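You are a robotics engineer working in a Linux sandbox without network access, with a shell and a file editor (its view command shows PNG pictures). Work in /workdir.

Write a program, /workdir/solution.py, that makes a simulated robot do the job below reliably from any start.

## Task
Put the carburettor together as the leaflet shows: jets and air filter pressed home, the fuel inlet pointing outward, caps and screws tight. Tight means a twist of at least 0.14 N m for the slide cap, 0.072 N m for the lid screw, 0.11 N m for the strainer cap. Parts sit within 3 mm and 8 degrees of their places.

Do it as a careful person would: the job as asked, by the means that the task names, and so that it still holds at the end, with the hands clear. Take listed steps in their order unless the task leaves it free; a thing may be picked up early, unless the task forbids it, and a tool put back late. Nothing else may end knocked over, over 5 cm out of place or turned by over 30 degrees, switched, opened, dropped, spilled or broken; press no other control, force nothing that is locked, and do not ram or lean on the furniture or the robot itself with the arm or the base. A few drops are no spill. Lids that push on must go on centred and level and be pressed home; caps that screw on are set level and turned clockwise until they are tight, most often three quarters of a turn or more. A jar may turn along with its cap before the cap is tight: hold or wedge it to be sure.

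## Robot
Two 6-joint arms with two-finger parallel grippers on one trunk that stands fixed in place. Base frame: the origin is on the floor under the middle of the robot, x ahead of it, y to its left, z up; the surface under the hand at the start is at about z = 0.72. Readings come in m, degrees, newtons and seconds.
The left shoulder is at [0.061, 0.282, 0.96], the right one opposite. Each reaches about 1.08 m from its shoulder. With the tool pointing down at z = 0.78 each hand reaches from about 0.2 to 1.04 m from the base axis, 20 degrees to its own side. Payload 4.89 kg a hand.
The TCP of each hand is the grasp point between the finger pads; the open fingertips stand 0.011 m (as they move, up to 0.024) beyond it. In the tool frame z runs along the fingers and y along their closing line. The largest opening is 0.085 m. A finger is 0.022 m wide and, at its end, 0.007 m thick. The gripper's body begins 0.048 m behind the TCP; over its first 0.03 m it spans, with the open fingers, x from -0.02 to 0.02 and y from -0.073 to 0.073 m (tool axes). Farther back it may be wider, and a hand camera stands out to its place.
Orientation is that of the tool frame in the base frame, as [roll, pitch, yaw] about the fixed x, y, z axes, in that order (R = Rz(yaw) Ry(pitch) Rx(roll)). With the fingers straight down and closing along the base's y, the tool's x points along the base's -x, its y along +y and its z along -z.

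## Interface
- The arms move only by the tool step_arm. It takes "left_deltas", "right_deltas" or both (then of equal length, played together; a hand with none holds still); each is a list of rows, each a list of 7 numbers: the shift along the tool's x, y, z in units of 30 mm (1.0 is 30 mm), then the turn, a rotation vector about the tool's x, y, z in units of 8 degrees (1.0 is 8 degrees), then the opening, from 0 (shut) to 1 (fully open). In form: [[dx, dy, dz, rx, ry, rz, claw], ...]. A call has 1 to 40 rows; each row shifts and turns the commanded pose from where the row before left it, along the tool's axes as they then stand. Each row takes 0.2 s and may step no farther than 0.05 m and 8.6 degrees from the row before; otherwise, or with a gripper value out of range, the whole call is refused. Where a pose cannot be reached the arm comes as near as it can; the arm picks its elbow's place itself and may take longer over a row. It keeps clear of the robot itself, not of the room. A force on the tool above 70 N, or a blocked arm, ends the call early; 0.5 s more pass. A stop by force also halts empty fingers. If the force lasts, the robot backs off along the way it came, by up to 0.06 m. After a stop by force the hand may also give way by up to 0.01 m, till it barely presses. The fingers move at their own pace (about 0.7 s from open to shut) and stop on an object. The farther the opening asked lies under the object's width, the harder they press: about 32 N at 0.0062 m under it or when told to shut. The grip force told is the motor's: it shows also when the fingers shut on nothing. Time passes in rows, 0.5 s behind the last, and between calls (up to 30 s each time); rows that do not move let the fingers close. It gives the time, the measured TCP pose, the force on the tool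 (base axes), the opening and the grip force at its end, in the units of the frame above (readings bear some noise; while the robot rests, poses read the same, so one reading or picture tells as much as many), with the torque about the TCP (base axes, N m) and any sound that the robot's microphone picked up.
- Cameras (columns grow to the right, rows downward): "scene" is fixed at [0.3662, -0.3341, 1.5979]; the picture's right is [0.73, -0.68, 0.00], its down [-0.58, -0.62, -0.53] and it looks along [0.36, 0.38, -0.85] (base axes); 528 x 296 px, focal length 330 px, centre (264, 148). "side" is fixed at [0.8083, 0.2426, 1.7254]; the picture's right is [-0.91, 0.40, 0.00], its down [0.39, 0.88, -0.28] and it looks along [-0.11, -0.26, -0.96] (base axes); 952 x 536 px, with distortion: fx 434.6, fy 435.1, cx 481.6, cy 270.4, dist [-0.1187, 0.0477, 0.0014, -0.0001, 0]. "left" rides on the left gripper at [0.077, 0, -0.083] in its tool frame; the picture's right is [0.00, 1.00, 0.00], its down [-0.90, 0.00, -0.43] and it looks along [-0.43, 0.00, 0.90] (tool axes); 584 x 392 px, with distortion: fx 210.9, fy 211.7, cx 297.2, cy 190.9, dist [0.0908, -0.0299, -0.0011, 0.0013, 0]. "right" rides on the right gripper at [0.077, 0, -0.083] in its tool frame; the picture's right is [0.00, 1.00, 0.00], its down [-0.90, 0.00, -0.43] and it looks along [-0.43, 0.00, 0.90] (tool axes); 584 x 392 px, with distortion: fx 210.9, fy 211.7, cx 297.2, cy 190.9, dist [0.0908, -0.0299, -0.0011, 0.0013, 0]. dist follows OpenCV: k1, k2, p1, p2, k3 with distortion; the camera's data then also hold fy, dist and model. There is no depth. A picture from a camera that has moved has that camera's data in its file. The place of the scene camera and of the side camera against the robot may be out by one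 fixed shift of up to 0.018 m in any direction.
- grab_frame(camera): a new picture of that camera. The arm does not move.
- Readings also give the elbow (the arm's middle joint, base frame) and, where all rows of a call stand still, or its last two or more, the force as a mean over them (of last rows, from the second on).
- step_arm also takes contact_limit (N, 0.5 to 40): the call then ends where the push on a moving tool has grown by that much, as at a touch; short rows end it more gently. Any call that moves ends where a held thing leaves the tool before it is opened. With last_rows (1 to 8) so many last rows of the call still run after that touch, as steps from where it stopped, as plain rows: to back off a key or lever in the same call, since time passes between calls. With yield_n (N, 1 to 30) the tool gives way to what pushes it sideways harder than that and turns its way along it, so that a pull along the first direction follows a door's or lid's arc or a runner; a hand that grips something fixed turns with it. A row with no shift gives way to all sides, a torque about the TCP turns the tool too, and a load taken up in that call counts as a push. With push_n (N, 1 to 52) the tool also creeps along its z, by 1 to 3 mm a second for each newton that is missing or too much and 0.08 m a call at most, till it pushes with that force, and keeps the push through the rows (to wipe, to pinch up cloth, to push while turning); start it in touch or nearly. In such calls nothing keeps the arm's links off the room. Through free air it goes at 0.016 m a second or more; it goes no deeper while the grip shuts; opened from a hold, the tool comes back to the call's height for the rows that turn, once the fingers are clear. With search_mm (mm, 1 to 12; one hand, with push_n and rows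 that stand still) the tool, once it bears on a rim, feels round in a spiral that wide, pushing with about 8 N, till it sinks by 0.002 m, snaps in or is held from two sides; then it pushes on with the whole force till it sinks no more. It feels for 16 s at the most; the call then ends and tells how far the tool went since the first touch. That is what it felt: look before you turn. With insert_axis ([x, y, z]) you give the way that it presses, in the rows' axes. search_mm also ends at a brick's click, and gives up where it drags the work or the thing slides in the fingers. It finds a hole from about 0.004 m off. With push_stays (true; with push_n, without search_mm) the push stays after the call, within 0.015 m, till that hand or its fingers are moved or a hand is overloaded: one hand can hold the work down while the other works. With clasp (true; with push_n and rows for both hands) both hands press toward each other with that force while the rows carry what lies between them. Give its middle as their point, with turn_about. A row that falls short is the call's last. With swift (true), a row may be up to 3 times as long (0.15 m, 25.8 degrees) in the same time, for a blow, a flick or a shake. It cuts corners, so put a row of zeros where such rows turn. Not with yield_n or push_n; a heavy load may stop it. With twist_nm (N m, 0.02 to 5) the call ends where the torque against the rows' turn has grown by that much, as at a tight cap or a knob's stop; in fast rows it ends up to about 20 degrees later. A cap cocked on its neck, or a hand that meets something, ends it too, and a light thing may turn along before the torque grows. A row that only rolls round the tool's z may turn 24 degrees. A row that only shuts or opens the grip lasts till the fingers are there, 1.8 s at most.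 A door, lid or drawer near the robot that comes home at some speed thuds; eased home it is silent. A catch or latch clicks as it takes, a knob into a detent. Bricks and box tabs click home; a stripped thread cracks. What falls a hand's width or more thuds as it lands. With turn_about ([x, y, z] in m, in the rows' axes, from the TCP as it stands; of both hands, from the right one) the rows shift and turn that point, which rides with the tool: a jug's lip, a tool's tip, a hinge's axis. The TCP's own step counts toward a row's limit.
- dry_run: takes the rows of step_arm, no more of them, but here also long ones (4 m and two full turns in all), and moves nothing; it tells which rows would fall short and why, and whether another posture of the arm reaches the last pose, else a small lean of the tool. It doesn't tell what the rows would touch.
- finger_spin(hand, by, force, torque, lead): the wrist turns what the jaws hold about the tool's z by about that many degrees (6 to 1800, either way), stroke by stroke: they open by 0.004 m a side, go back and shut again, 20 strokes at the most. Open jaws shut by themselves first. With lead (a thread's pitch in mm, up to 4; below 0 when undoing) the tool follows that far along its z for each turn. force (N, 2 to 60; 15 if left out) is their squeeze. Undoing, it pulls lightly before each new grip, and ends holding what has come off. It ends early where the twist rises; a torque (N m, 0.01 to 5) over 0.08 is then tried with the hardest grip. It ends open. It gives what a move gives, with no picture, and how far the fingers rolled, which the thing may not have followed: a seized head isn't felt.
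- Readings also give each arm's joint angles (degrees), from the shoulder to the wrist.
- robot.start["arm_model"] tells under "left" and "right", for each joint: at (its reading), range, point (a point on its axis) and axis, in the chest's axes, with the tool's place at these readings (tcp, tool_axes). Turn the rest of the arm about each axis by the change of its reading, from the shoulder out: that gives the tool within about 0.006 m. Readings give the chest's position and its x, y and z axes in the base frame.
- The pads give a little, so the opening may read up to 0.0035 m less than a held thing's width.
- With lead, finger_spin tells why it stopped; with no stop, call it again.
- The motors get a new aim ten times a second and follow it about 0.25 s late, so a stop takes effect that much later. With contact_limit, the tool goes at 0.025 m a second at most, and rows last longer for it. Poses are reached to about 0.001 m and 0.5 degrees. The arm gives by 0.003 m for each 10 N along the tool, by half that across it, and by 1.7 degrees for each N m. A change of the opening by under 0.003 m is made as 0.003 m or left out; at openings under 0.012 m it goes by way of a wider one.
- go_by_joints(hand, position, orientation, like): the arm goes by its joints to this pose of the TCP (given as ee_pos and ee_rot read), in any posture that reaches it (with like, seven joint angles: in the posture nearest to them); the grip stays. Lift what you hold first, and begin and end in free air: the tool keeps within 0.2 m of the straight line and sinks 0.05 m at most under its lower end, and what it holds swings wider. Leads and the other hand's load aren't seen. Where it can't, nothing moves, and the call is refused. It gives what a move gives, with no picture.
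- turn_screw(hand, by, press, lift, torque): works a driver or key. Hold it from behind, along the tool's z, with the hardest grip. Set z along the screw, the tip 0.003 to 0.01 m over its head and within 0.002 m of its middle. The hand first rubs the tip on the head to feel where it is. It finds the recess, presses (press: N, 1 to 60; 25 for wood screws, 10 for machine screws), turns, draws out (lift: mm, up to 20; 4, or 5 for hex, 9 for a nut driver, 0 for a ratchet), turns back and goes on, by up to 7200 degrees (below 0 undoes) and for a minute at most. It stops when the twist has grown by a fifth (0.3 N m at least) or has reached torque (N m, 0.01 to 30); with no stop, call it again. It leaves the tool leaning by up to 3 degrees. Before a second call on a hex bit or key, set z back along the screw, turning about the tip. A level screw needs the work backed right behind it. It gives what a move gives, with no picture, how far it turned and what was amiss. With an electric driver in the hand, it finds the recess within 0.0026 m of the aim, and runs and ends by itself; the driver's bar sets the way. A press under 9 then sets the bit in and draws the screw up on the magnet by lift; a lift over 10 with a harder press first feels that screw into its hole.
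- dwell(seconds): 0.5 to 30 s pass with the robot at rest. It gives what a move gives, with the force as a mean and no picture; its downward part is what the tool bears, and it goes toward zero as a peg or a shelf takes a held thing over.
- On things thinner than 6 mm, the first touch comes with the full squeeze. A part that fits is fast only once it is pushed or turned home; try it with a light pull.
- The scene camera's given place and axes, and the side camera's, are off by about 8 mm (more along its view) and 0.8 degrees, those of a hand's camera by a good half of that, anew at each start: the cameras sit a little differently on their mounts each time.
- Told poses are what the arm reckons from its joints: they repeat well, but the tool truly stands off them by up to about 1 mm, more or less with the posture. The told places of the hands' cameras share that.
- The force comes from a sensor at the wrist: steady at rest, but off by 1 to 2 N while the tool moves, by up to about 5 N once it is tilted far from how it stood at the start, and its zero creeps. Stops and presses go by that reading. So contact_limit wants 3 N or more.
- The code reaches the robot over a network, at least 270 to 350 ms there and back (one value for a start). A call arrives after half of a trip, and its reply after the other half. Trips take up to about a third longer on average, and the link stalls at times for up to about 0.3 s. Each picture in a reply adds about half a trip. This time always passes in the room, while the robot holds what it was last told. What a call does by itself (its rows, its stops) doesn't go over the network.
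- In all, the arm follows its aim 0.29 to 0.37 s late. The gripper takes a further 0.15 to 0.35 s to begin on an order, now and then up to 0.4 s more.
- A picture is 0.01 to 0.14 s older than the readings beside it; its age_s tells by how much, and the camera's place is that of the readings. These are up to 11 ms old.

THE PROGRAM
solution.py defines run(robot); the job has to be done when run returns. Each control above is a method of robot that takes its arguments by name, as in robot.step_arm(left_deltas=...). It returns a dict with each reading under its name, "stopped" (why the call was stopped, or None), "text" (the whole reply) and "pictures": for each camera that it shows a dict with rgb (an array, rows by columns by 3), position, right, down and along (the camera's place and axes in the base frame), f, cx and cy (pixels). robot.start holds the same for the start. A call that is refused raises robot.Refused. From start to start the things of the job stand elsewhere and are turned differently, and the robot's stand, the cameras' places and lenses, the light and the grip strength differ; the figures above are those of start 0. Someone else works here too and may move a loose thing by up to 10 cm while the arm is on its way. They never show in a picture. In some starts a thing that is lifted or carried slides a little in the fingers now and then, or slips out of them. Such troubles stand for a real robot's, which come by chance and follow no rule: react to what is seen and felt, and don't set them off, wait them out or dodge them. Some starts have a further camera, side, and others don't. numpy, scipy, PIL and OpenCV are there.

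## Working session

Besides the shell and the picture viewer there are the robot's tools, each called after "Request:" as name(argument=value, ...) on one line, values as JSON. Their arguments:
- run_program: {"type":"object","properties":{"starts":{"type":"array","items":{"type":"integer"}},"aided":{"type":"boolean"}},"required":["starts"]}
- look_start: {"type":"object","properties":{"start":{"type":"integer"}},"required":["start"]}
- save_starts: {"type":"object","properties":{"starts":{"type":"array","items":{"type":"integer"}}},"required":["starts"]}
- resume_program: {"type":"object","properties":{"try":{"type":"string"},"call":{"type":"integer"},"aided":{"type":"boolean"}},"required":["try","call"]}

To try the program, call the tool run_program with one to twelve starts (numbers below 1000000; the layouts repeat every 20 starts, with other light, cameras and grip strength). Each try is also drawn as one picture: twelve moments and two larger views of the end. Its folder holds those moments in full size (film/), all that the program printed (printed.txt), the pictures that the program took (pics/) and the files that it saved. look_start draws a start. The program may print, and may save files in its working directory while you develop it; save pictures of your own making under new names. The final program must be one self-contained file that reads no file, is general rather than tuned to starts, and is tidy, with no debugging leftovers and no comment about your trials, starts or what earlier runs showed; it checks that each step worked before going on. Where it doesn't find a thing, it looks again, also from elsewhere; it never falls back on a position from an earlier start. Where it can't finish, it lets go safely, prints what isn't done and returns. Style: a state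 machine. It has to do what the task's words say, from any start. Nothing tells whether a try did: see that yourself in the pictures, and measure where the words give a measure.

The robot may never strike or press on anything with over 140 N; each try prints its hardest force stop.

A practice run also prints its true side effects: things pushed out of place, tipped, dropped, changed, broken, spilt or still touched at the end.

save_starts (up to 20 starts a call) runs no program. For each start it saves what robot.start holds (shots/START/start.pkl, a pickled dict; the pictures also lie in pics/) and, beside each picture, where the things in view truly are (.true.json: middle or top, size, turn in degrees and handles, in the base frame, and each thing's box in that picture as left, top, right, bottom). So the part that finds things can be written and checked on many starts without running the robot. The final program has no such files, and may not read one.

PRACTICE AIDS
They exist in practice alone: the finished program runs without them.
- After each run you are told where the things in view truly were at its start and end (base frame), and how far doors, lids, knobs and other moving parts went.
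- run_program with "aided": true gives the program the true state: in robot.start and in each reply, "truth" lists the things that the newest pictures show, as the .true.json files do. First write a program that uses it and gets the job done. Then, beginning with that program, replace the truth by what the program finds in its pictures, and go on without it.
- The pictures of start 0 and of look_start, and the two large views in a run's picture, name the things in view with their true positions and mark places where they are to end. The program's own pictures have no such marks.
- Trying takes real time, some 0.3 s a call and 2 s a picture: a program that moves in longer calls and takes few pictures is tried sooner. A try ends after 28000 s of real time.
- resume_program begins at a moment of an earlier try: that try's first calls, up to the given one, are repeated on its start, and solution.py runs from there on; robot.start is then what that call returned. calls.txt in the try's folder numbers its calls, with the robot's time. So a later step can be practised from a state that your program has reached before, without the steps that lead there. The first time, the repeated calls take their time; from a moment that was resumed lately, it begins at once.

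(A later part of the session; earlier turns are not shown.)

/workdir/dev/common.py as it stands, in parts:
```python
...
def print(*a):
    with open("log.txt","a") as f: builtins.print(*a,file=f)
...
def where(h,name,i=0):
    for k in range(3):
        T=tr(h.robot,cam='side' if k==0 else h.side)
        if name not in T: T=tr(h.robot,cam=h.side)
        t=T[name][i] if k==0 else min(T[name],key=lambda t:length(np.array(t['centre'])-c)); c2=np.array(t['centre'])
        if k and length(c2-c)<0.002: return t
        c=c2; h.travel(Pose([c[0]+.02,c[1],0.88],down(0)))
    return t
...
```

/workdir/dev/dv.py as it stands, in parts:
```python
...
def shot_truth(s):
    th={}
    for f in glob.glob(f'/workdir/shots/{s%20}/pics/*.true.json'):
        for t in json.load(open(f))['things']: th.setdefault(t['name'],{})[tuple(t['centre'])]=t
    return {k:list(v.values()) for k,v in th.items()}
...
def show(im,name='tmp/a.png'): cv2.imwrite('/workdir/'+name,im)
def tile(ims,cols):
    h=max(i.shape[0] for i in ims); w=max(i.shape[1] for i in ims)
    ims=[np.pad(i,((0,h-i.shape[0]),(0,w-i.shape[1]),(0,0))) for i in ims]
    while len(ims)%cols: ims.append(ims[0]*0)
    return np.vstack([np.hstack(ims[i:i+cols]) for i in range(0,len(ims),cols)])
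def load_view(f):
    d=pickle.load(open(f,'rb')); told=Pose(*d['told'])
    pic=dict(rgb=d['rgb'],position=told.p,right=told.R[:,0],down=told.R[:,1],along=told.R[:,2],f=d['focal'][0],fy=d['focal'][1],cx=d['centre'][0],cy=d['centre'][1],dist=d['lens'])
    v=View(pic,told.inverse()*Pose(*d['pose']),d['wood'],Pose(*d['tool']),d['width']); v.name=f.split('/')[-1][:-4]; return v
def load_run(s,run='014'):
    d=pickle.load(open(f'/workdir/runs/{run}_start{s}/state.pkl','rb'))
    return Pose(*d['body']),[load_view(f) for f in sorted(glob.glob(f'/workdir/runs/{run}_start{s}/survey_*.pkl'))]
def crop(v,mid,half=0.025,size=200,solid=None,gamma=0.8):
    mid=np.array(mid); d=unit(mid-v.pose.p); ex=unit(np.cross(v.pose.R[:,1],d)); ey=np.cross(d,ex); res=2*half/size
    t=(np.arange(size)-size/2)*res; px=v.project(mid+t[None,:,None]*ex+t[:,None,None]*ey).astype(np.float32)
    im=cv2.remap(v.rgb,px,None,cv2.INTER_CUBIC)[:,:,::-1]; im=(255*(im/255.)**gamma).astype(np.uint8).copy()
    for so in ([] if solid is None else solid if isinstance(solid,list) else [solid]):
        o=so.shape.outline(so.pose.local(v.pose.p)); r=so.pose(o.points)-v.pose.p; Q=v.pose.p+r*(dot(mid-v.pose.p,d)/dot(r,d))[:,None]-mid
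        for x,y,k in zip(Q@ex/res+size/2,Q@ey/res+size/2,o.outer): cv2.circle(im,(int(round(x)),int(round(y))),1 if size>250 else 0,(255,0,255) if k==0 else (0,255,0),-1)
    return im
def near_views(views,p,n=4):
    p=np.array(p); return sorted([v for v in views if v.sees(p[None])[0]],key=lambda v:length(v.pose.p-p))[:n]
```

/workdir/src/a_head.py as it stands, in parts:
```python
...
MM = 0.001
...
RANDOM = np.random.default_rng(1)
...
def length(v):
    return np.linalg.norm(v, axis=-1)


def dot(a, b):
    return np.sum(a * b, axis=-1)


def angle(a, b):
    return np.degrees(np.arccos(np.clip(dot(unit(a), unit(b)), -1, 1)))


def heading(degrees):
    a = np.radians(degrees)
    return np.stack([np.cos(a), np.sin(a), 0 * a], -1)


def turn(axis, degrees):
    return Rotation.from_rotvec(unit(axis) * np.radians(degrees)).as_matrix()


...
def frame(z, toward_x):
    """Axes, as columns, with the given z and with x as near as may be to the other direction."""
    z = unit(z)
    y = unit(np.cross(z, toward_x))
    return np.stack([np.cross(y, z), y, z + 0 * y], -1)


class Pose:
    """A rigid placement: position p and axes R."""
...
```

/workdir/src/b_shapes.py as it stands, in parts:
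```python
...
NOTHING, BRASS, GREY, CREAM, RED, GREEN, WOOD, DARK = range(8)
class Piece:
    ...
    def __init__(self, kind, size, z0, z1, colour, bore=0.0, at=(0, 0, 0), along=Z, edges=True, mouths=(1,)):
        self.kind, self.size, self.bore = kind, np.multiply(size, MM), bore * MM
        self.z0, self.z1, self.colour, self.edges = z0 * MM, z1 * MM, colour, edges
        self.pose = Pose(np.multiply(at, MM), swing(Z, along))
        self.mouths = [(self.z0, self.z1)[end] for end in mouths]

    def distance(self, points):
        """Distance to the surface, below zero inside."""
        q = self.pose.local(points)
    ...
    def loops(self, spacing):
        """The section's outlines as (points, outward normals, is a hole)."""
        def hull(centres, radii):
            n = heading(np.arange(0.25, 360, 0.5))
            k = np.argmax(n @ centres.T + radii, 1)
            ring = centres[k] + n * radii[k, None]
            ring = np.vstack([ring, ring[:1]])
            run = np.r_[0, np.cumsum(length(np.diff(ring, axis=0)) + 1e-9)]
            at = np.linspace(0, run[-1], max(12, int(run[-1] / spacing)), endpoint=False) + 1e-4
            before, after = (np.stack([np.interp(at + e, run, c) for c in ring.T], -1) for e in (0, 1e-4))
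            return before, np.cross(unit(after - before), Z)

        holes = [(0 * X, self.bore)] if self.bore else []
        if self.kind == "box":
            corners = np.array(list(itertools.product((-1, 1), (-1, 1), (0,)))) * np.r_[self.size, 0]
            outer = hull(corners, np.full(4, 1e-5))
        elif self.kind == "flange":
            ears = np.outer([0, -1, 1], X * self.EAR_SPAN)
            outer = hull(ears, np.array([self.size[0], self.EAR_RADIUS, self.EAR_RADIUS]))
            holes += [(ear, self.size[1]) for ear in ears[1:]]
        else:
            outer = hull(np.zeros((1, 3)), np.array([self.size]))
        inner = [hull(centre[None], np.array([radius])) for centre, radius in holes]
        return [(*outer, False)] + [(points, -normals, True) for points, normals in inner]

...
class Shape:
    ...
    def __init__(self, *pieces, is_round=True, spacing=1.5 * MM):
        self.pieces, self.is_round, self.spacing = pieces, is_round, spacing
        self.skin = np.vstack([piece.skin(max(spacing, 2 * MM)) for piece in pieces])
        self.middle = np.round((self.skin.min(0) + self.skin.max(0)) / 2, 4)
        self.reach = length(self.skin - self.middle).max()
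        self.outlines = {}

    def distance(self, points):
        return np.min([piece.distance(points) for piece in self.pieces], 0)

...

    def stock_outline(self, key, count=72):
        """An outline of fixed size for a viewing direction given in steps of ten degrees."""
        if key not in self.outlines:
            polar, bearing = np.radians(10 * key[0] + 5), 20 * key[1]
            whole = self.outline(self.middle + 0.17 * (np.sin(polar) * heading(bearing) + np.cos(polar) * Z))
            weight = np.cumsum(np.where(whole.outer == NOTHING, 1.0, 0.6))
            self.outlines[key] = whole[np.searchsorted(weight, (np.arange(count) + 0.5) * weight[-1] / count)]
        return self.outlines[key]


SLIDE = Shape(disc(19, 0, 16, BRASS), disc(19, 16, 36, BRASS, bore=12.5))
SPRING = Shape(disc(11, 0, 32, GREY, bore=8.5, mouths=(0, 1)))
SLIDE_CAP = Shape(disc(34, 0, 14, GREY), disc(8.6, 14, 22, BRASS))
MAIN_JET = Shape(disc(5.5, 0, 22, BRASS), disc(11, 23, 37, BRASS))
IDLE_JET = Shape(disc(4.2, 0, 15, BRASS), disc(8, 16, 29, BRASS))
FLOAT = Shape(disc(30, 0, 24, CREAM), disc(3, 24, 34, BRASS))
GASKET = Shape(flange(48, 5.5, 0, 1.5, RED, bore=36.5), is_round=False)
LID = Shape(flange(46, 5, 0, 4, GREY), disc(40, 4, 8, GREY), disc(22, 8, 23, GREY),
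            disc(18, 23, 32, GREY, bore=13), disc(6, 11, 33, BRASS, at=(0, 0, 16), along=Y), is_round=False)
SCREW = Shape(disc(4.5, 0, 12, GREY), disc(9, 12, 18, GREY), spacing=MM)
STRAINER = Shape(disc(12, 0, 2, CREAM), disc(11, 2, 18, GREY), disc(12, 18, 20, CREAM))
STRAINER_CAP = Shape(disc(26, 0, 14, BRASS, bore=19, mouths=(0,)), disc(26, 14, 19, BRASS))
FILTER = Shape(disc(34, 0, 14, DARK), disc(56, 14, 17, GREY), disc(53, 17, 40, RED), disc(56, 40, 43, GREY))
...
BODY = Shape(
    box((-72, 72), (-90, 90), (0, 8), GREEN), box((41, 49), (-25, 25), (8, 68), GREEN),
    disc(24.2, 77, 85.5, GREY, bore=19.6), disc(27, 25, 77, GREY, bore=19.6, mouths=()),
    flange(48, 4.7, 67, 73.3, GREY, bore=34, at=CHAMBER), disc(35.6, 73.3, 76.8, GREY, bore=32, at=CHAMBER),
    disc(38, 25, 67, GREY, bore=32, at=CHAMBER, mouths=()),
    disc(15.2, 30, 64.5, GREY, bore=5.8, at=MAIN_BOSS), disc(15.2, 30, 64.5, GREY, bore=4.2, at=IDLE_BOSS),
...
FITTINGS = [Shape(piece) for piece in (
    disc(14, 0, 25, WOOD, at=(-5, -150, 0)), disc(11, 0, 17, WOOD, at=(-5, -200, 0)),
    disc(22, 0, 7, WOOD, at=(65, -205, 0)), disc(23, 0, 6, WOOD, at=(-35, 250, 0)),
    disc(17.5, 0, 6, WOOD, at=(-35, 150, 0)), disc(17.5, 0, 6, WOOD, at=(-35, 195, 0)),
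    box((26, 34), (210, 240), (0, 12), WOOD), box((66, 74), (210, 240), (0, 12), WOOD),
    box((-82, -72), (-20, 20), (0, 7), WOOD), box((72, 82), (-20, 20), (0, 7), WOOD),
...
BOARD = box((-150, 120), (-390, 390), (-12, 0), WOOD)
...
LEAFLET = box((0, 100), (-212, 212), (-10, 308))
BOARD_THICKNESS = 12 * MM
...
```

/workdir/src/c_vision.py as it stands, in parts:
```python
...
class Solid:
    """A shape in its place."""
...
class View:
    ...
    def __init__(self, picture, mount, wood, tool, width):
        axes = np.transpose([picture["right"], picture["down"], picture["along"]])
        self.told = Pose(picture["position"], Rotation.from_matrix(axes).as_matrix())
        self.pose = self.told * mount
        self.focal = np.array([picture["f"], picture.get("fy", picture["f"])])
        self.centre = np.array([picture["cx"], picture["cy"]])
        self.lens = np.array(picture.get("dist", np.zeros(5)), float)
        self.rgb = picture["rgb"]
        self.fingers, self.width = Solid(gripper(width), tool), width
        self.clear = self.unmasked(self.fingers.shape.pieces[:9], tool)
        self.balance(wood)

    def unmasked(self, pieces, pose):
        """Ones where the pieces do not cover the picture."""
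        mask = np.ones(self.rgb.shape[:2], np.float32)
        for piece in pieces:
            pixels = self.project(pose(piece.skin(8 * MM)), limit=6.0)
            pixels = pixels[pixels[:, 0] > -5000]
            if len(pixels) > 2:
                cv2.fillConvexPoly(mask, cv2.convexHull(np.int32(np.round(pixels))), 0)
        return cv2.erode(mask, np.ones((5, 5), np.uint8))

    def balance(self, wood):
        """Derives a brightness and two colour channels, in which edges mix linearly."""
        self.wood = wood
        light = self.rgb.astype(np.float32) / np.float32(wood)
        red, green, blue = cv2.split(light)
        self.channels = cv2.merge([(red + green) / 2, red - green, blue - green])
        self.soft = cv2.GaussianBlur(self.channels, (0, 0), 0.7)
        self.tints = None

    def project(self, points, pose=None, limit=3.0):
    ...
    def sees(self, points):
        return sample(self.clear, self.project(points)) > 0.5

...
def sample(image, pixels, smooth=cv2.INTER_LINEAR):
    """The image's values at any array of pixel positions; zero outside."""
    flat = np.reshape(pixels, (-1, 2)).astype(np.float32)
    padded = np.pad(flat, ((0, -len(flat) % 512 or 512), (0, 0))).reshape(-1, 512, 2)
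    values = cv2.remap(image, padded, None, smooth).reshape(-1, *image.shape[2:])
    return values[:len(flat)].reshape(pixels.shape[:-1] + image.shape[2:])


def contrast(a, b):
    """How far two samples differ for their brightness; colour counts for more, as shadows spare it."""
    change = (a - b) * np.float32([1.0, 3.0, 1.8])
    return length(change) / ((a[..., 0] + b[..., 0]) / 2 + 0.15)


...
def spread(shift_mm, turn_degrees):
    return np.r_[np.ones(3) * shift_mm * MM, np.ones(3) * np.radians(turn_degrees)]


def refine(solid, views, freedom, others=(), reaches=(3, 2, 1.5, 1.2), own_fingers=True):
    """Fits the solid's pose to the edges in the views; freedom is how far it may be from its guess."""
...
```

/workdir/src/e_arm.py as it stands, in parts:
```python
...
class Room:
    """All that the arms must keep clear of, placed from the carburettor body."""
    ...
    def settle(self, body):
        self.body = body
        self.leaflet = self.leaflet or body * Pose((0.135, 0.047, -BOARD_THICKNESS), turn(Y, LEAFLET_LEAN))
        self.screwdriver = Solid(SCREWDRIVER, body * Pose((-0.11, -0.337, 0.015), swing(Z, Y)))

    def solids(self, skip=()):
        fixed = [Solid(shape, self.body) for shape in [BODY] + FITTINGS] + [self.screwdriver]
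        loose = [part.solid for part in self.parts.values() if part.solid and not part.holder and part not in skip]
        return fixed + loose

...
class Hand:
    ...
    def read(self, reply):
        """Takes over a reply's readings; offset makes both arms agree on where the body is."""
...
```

```bash
cd /workdir; python3 - <<'E'
s=open('src/c_vision.py').read()
s=s.replace('''        self.tints = None
''','')
s=s.replace('''        self.clear = self.unmasked(self.fingers.shape.pieces[:9], tool)
        self.balance(wood)

    def unmasked(self, pieces, pose):
        """Ones where the pieces do not cover the picture."""
        mask = np.ones(self.rgb.shape[:2], np.float32)
        for piece in pieces:
            pixels = self.project(pose(piece.skin(8 * MM)), limit=6.0)
            pixels = pixels[pixels[:, 0] > -5000]
            if len(pixels) > 2:
                cv2.fillConvexPoly(mask, cv2.convexHull(np.int32(np.round(pixels))), 0)
        return cv2.erode(mask, np.ones((5, 5), np.uint8))

    def balance(self, wood):
        """Derives a brightness and two colour channels, in which edges mix linearly."""
        self.wood = wood
        light = self.rgb.astype(np.float32) / np.float32(wood)
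        red, green, blue = cv2.split(light)
        self.channels = cv2.merge([(red + green) / 2, red - green, blue - green])
        self.soft = cv2.GaussianBlur(self.channels, (0, 0), 0.7)
''','''        self.clear = self.unmasked(self.fingers.shape.pieces[:9], tool, 5)
        self.balance(wood)

    def unmasked(self, pieces, pose, border=3):
        """Ones where the pieces do not cover the picture."""
        mask = np.ones(self.rgb.shape[:2], np.float32)
        for piece in pieces:
            pixels = self.project(pose(piece.cage), limit=6.0)
            pixels = pixels[pixels[:, 0] > -5000]
            if len(pixels) > 2:
                cv2.fillConvexPoly(mask, cv2.convexHull(np.int32(np.round(pixels))), 0)
        return cv2.erode(mask, np.ones((border, border), np.uint8))

    def without(self, solids):
        """The same view, blind to what the solids cover; wood and green paint cannot pass for a part."""
        other = copy.copy(self)
        for solid in solids:
            pieces = [piece for piece in solid.shape.pieces if piece.colour not in (WOOD, GREEN)]
            other.clear = other.clear * self.unmasked(pieces, solid.pose)
        return other

    def balance(self, wood):
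        """Derives a brightness and two colour channels, in which edges mix linearly."""
        def channels(rgb):
            red, green, blue = cv2.split(rgb.astype(np.float32) / np.float32(wood))
            return cv2.merge([(red + green) / 2, red - green, blue - green])

        self.wood = wood
        self.soft = cv2.GaussianBlur(channels(self.rgb), (0, 0), 0.7)
        unusual = contrast(self.soft, channels(cv2.medianBlur(np.ascontiguousarray(self.rgb), 61)))
        self.unusual = unusual ** 2 / (unusual ** 2 + 0.15)
''')
open('src/c_vision.py','w').write(s)
s=open('src/b_shapes.py').read()
s=s.replace('''        self.mouths = [(self.z0, self.z1)[end] for end in mouths]
''','''        self.mouths = [(self.z0, self.z1)[end] for end in mouths]
        self.rings = {}
        self.cage = self.skin(max(4 * MM, np.max(self.size) / 8))
''')
s=s.replace('''        """The section's outlines as (points, outward normals, is a hole)."""
        def hull''','''        """The section's outlines as (points, outward normals, is a hole)."""
        if spacing not in self.rings:
            self.rings[spacing] = self.trace(spacing)
        return self.rings[spacing]

    def trace(self, spacing):
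        def hull''')
open('src/b_shapes.py','w').write(s)
E
cat > src/d_find.py <<'E'


# ---------------------------------------------------------------------------------- finding parts

# The tint of each colour against the wood: red less green, blue less green, and their spreads.
TINTS = np.float32([(0, 0, 9, 9), (0.15, -0.55, 0.22, 0.22), (-0.15, 0.29, 0.1, 0.15), (-0.11, 0.07, 0.08, 0.14),
                    (0.65, 0, 0.3, 0.25), (-0.45, 0, 0.2, 0.25), (0.02, -0.03, 0.07, 0.09), (-0.1, 0.1, 0.2, 0.25)])


def likeness(samples, colour):
    """How well samples of a view match a colour, from 0 to 1."""
    tint = TINTS[colour]
    off = (samples[..., 1:] / (samples[..., :1] + 0.05) - tint[..., :2]) / tint[..., 2:]
    return np.exp(-0.5 * dot(off, off))


class Ground:
    """The height of whatever loose parts may rest on, on a grid around the body."""

    CORNER, CELL, SIZE = np.array([-0.4, -0.56]), MM, (700, 1120)

    def __init__(self):
        self.heights = np.full(self.SIZE, -BOARD_THICKNESS)
        cells = np.moveaxis(np.indices(self.SIZE), 0, -1) * self.CELL + self.CORNER
        for piece in (BOARD, BODY.pieces[0], *(shape.pieces[0] for shape in FITTINGS)):
            middle = np.full(self.SIZE + (1,), (piece.z0 + piece.z1) / 2)
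            self.heights[piece.distance(np.concatenate([cells, middle], -1)) < 0] = piece.z1

    def under(self, points):
        index = np.int32(np.round((points[..., :2] - self.CORNER) / self.CELL))
        return self.heights[np.clip(index[..., 0], 0, self.SIZE[0] - 1), np.clip(index[..., 1], 0, self.SIZE[1] - 1)]

    def rest(self, shape, middles, axes):
        """The middles, in the body's frame, lowered or raised until the shape just touches."""
        skin = middles[:, None] + (shape.feelers - shape.middle) @ np.swapaxes(axes, 1, 2)
        return middles + np.max(self.under(skin) - skin[..., 2], 1)[:, None] * Z


def resemblance(shape, middles, axes, views):
    """For many poses at once, how well the views show the shape's edges and colours there."""
    total, seen = np.zeros(len(middles)), np.zeros(len(middles))
    for view in views:
        distance = length(view.pose.p - middles)
        toward = (view.pose.p - middles) / distance[:, None]
        local = np.einsum("nij,ni->nj", axes, toward)
        polar = np.minimum(angle(local, Z) // 10, 17)
        bearing = 0 if shape.is_round else np.round(np.degrees(np.arctan2(local[:, 1], local[:, 0])) / 20) % 18
        keys, which = np.unique(np.int32(polar * 18 + bearing), return_inverse=True)
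        stock = [shape.stock_outline(divmod(int(key), 18)) for key in keys]
        points, normals, inner, outer = (np.stack(column)[which] for column in zip(*(vars(o).values() for o in stock)))
        placed = np.swapaxes(frame(axes[..., 2], toward + 1e-6 * X) if shape.is_round else axes, 1, 2)
        points = middles[:, None] + (points - shape.middle) @ placed
        normals = normals @ placed * (1.3 * distance / view.focal[0])[:, None, None]
        pixels = view.project(points - normals)
        inside, outside = sample(view.soft, pixels), sample(view.soft, view.project(points + normals))
        edge = contrast(inside, outside)
        fit = edge / (edge + 0.25) * likeness(inside, inner) * np.where(outer == NOTHING, 1, likeness(outside, outer))
        weight = sample(view.clear, pixels) * np.where(outer == inner, 0.6, 1.0) * (0.2 / distance)[:, None]
        total, seen = total + np.mean(fit * weight, 1), seen + np.mean(weight, 1)
    return total / (seen + 0.4)


def best_views(views, point, count=4):
    """The nearest views that show the point."""
    around = point + np.vstack([0 * Z, heading(np.arange(0, 360, 60)) * 8 * MM])
    showing = [view for view in views if np.sum(view.sees(around)) > 3]
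    return sorted(showing, key=lambda view: length(view.pose.p - point))[:count]


def likely_spots(kind, views, room, count, around=None):
    """Places, in the body's frame, where the views agree that something of the part's colour stands."""
    xs, ys = np.arange(-0.36, 0.22, 3 * MM), np.arange(-0.48, 0.54, 3 * MM)
    if around:
        (x, y, _), radius = room.body.local(around[0]), around[1]
        xs, ys = (c + np.arange(-radius, radius, 3 * MM) for c in (x, y))
    cells = np.stack(np.broadcast_arrays(xs[:, None], ys, 0.0), -1)
    cells[..., 2] = GROUND.under(cells) + kind.spot_height
    points = room.body(cells)
    total, seen = np.zeros(cells.shape[:2]), np.zeros(cells.shape[:2])
    for view in views:
        marks = view.unusual * likeness(view.soft, kind.colour) * view.clear
        marks = cv2.GaussianBlur(marks, (0, 0), kind.shape.reach * 250)
        marks -= 0.7 * cv2.blur(marks, (int(kind.shape.reach * 4000),) * 2)
        pixels = view.project(points)
        weight = sample(view.clear, pixels) * (0.2 / length(points - view.pose.p)) ** 4
        total, seen = total + weight * np.sqrt(np.maximum(sample(marks, pixels), 0)), seen + weight
    response = np.float32(total / (seen + 0.3))
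    response[(room.leaflet.local(points)[..., 0] > 5 * MM) & (LEAFLET.distance(room.leaflet.local(points)) < 0.01)] = 0
    window = np.ones((2 * int(kind.shape.reach / (4 * MM)) + 1,) * 2, np.uint8)
    peaks = (response == cv2.dilate(response, window)) & (response > 0.1)
    return cells[peaks][np.argsort(-response[peaks])[:count]]


def attitudes(kind, on_edge):
    """Axes in which a part may come to rest; on an edge it may lean any way."""
    tilts = set(kind.tilts) | ({18, 36, 54, 72, 108, 126, 144} if on_edge else set())
    if not kind.shape.is_round:
        tilts = [tilt for tilt in tilts if tilt < 40]
    spins = [0] if kind.shape.is_round else range(0, 360, 15)
    return np.array([turn(heading(bearing), tilt) @ turn(Z, spin) for tilt in tilts for spin in spins
                     for bearing in np.arange(0, 360, 20 / max(np.sin(np.radians(tilt)), 0.05)
                                              * (1 if kind.shape.is_round else 1.5))])


def match_at(kind, spot, views, body):
    """The best resting pose for the part near a spot, with its score."""
    shape = kind.shape
    views = best_views(views, body(spot))
    if len(views) < 2:
        return 0.0, None

    def scores(middles, axes, using=views):
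        middles = GROUND.rest(shape, middles, axes)
        return middles, resemblance(shape, body(middles), body.R @ axes, using)

    surroundings = spot + heading(np.arange(0, 360, 20))[:, None] * np.linspace(0, shape.reach, 5)[:, None]
    on_edge = np.ptp(GROUND.under(surroundings)) > 0
    step = max(2 * MM, shape.reach / 8)
    shifts = np.array(list(itertools.product(range(-3, 4), range(-3, 4), [0]))) * step
    shifts, axes = shifts[length(shifts) < 3.2 * step], attitudes(kind, on_edge)
    middles, axes = np.tile(spot + shifts, (len(axes), 1)), np.repeat(axes, len(shifts), 0)
    score = np.concatenate([scores(middles[k:k + 2000], axes[k:k + 2000], views[:2])[1]
                            for k in range(0, len(axes), 2000)])
    for shrink, parents in ((1.0, 24), (0.6, 12), (0.4, 8), (0.25, 4), (0.15, 3)):
        best = np.repeat(np.argsort(-score)[:parents], 10 if parents > 10 else 20)
        jitter = RANDOM.normal(size=(len(best), 6)) * shrink * (np.diff(best, prepend=-1) == 0)[:, None]
        twist = jitter[:, 3:] * np.radians([8, 8, 8] if on_edge else [0, 0, 8])
        axes = Rotation.from_rotvec(twist).as_matrix() @ axes[best]
        middles, score = scores(middles[best] + 0.6 * step * jitter[:, :3], axes)
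    best = score.argmax()
    return score[best], Solid(shape, body * Pose(middles[best] - axes[best] @ shape.middle, axes[best]))


def find(kind, views, room, around=None, count=8):
    """The best match for a kind of part in the views, with its score."""
    found = [match_at(kind, spot, views, room.body) for spot in likely_spots(kind, views, room, count, around)]
    return max(found, key=lambda match: match[0], default=(0.0, None))


GROUND = Ground()
E
python3 - <<'E'
s=open('/workdir/src/b_shapes.py').read()
s=s.replace('''        self.outlines = {}

    def distance(self, points):
        return np.min''','''        self.feelers = self.skin[RANDOM.permutation(len(self.skin))[:400]]
        self.outlines = {}

    def distance(self, points):
        return np.min''')
s=s.replace("count=72","count=60")
open('/workdir/src/b_shapes.py','w').write(s)
E
cat > tmp/t.py <<'E'
exec(open('dev/dv.py').read())
from types import SimpleNamespace as K
KINDS={'air filter':K(shape=FILTER,colour=GREY,spot_height=.04,tilts=(0,)),'chamber lid':K(shape=LID,colour=GREY,spot_height=.008,tilts=(0,)),
'lid gasket':K(shape=GASKET,colour=RED,spot_height=.008,tilts=(0,)),'slide cap':K(shape=SLIDE_CAP,colour=GREY,spot_height=.012,tilts=(0,)),
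'float':K(shape=FLOAT,colour=CREAM,spot_height=.02,tilts=(0,90)),'strainer cap':K(shape=STRAINER_CAP,colour=BRASS,spot_height=.012,tilts=(0,90,180)),
'throttle slide':K(shape=SLIDE,colour=BRASS,spot_height=.016,tilts=(0,90,180)),'main jet':K(shape=MAIN_JET,colour=BRASS,spot_height=.005,tilts=(84,)),
'slide spring':K(shape=SPRING,colour=GREY,spot_height=.012,tilts=(0,90)),'fuel strainer':K(shape=STRAINER,colour=CREAM,spot_height=.012,tilts=(0,90)),
'idle jet':K(shape=IDLE_JET,colour=BRASS,spot_height=.004,tilts=(90,)),'lid screw':K(shape=SCREW,colour=GREY,spot_height=.004,tilts=(80,))}
ims=[]
for s in map(int,sys.argv[1:]):
    B,V=load_run(s); T=shot_truth(s); room=Room(); room.settle(B)
    W=[v.without(room.solids()) for v in V]
    for n,k in list(KINDS.items())+[('lid screw',KINDS['lid screw'])]:
        t=time.time(); sp=likely_spots(k,W,room,8); t1=time.time()-t
        M=[match_at(k,p,W,B) for p in sp]; sc=np.array([m[0] for m in M]); so=M[sc.argmax()][1]
        tt=min(T[n],key=lambda t:length(t['centre']-so.middle))
        print(s,f'{n:15s}',sc.round(2),'err',((so.middle-tt['centre'])*1e3).round(1),round(angle(so.pose.axis,Z)),tt['tilt'],f'{t1:.1f} {time.time()-t:.1f}')
        W=[v.without([so]) for v in W]
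        ims+=[crop(v,so.middle,k.shape.reach*1.3,140,so) for v in near_views(V,so.middle,1)]
show(tile(ims,13))
E
python3 tmp/t.py 1 10
```

```text
1 air filter      [0.33 0.13 0.1  0.1  0.14 0.2  0.19 0.2 ] err [-0.8 -1.3  0.8] 0 0 0.2 1.5
1 chamber lid     [0.17 0.32 0.22 0.09 0.12 0.14 0.12 0.15] err [ 0.5 -1.8  0.3] 0 0 0.2 8.0
1 lid gasket      [0.45 0.4  0.03 0.04 0.04 0.03 0.03 0.03] err [-2.5 -1.   1. ] 3 0 0.2 3.6
1 slide cap       [0.43 0.12 0.21 0.16 0.15 0.18 0.05 0.08] err [-0.4 -0.8  0.3] 0 0 0.2 1.2
1 float           [0.35 0.12 0.18 0.24 0.24 0.16 0.17 0.22] err [-0.4 -1.5  0.4] 0 0 0.2 1.6
1 strainer cap    [0.49 0.34 0.22 0.17 0.07 0.07 0.   0.07] err [-0.6 -0.6  0.8] 0 0 0.2 1.4
1 throttle slide  [0.51 0.17 0.14 0.09 0.04 0.05 0.03 0.  ] err [-0.6 -1.1  0.3] 180 0 0.2 1.1
1 main jet        [0.5  0.34 0.11 0.14 0.09 0.06 0.09 0.  ] err [-1.  -1.4  0.3] 84 84 0.2 1.5
1 slide spring    [0.51 0.41 0.29 0.2  0.17 0.44 0.17 0.22] err [-0.3 -1.4  0.3] 0 0 0.2 1.3
1 fuel strainer   [0.31 0.23 0.23 0.19 0.24 0.24 0.17 0.22] err [ 0.  -1.2  0.3] 0 0 0.2 1.1
1 idle jet        [0.5  0.1  0.12 0.11 0.08 0.1  0.1  0.  ] err [-0.7 -2.   0.2] 90 90 0.2 1.4
1 lid screw       [0.33 0.38 0.38 0.38 0.41 0.36 0.37 0.36] err [-0.3 -1.1  1.1] 80 80 0.2 0.7
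1 lid screw       [0.33 0.38 0.38 0.38 0.36 0.37 0.35 0.18] err [ 110.9 -121.8    9.1] 80 80 0.2 0.7
10 air filter      [0.33 0.21 0.19 0.21 0.1  0.2  0.19 0.19] err [0.5 0.3 0.8] 0 0 0.2 1.3
10 chamber lid     [0.12 0.21 0.22 0.21 0.12 0.21 0.19 0.05] err [  97.2 -410.6   -3.4] 49 0 0.2 3.7
10 lid gasket      [0.42 0.45 0.03 0.03 0.04 0.02 0.03 0.02] err [1.2 0.3 2.6] 18 0 0.2 2.7
10 slide cap       [0.35 0.11 0.17 0.16 0.14 0.12 0.05 0.06] err [-0.   0.5  0.3] 0 0 0.2 0.6
10 float           [0.28 0.28 0.26 0.32 0.18 0.19 0.26 0.21] err [ 67.5 244.6  -1.4] 148 0 0.2 1.1
10 strainer cap    [0.48 0.3  0.17 0.17 0.13 0.07 0.06 0.05] err [0.3 0.4 0.8] 0 0 0.2 1.3
10 throttle slide  [0.46 0.26 0.15 0.13 0.09 0.   0.05 0.03] err [-0.1 -0.2  0.5] 179 0 0.2 1.1
10 main jet        [0.47 0.31 0.31 0.11 0.15 0.07 0.07 0.11] err [-0.2  0.4  0.3] 84 84 0.2 1.5
10 slide spring    [0.25 0.27 0.39 0.28 0.35 0.11 0.09 0.24] err [ 14.8 -64.9  -9.2] 90 67 0.2 0.7
10 fuel strainer   [0.18 0.25 0.26 0.23 0.25 0.25 0.16 0.42] err [ 0.  -0.3  0.2] 90 90 0.2 0.7
10 idle jet        [0.45 0.38 0.13 0.15 0.08 0.1  0.08 0.08] err [-0.2  0.5  0.2] 90 90 0.2 1.3
10 lid screw       [0.32 0.36 0.26 0.36 0.38 0.36 0.3  0.3 ] err [  88.2 -264.8    9.1] 80 80 0.2 0.7
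10 lid screw       [0.32 0.36 0.26 0.36 0.3  0.3  0.32 0.31] err [  59.1 -264.7    9.1] 80 80 0.2 0.7
```

View /workdir/tmp/a.png

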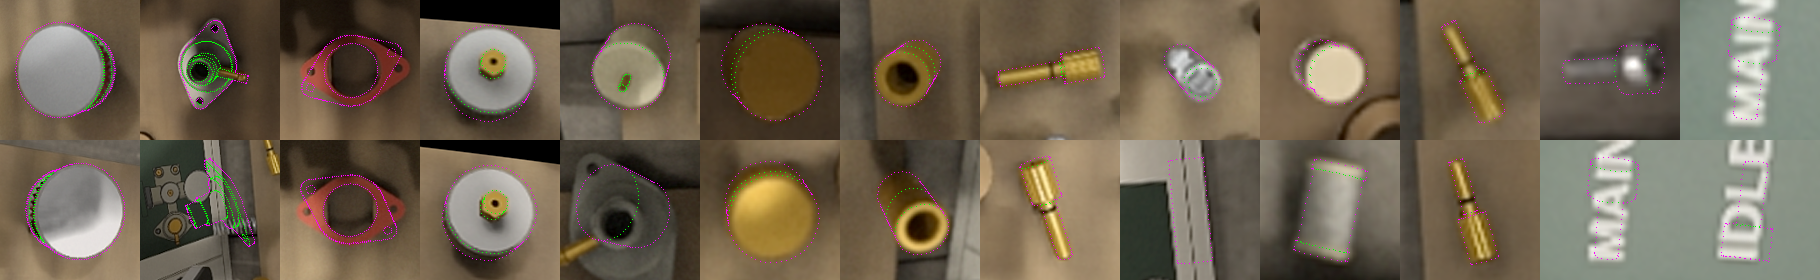

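```bash
cd /workdir; cat > tmp/kinds.py <<'E'
from types import SimpleNamespace as K
KINDS={'air filter':K(shape=FILTER,colour=GREY,spot_height=.04,tilts=(0,)),'chamber lid':K(shape=LID,colour=GREY,spot_height=.008,tilts=(0,)),
'lid gasket':K(shape=GASKET,colour=RED,spot_height=.008,tilts=(0,)),'slide cap':K(shape=SLIDE_CAP,colour=GREY,spot_height=.012,tilts=(0,)),
'float':K(shape=FLOAT,colour=CREAM,spot_height=.02,tilts=(0,90)),'strainer cap':K(shape=STRAINER_CAP,colour=BRASS,spot_height=.012,tilts=(0,90,180)),
'throttle slide':K(shape=SLIDE,colour=BRASS,spot_height=.016,tilts=(0,90,180)),'main jet':K(shape=MAIN_JET,colour=BRASS,spot_height=.005,tilts=(84,)),
'slide spring':K(shape=SPRING,colour=GREY,spot_height=.012,tilts=(0,90)),'fuel strainer':K(shape=STRAINER,colour=CREAM,spot_height=.012,tilts=(0,90)),
'idle jet':K(shape=IDLE_JET,colour=BRASS,spot_height=.004,tilts=(90,)),'lid screw':K(shape=SCREW,colour=GREY,spot_height=.004,tilts=(80,))}
E
cat > tmp/t2.py <<'E'
exec(open('dev/dv.py').read()); exec(open('tmp/kinds.py').read())
T=shot_truth(4); ims=[]; B=Pose([.6909,.0498,.732])
for n in sys.argv[1:]:
    n=[k for k in KINDS if k.endswith(n)][0]; k=KINDS[n]
    t=[t for t in T[n] if n!='lid screw' or t['centre'][0]>0.6][0]
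    V=[load_view(f"tmp/close/{n.replace(' ','_')}{j}.pkl") for j in range(4)]
    sc,so=match_at(k,B.local(t['centre']),V,B)
    if t['tilt']==0 and k.shape.is_round: so=Solid(k.shape,Pose([*so.middle[:2],.732]))
    so,q=refine(so,V,spread(2,5 if t['tilt'] else 0.1))
    print(n,round(sc,2),round(q,2),((so.middle-t['centre'])*1e3).round(1),angle(so.pose.axis,Z).round(1),t['tilt'],so.pose.R[:,0],so.pose.axis,t['yaw'])
    ims+=[crop(v,so.middle,k.shape.reach*1.05,450,so) for v in V]
show(tile(ims,4))
E
python3 tmp/t2.py "chamber lid" "slide cap" screw filter
```

```text
chamber lid 0.21 0.52 [1.9 0.7 1.2] 21.2 22 [-0.0423 -0.9979  0.0482] [0.36   0.0297 0.9325] 175.0
slide cap 0.34 0.55 [-3.7 -0.3 -6.8] 151.4 26 [-0.8781 -0.0111  0.4784] [-0.478  -0.0263 -0.8779] 134.0
lid screw 0.28 0.55 [-0.5  1.8  0.9] 79.0 80 [0.1856 0.1124 0.9762] [-0.9809 -0.0385  0.1909] 59.0
air filter 0.4 0.63 [ 0.9  0.2 -1.3] 0.0 0 [ 1.     -0.     -0.0005] [ 0.0005 -0.0003  1.    ] -107.0
```

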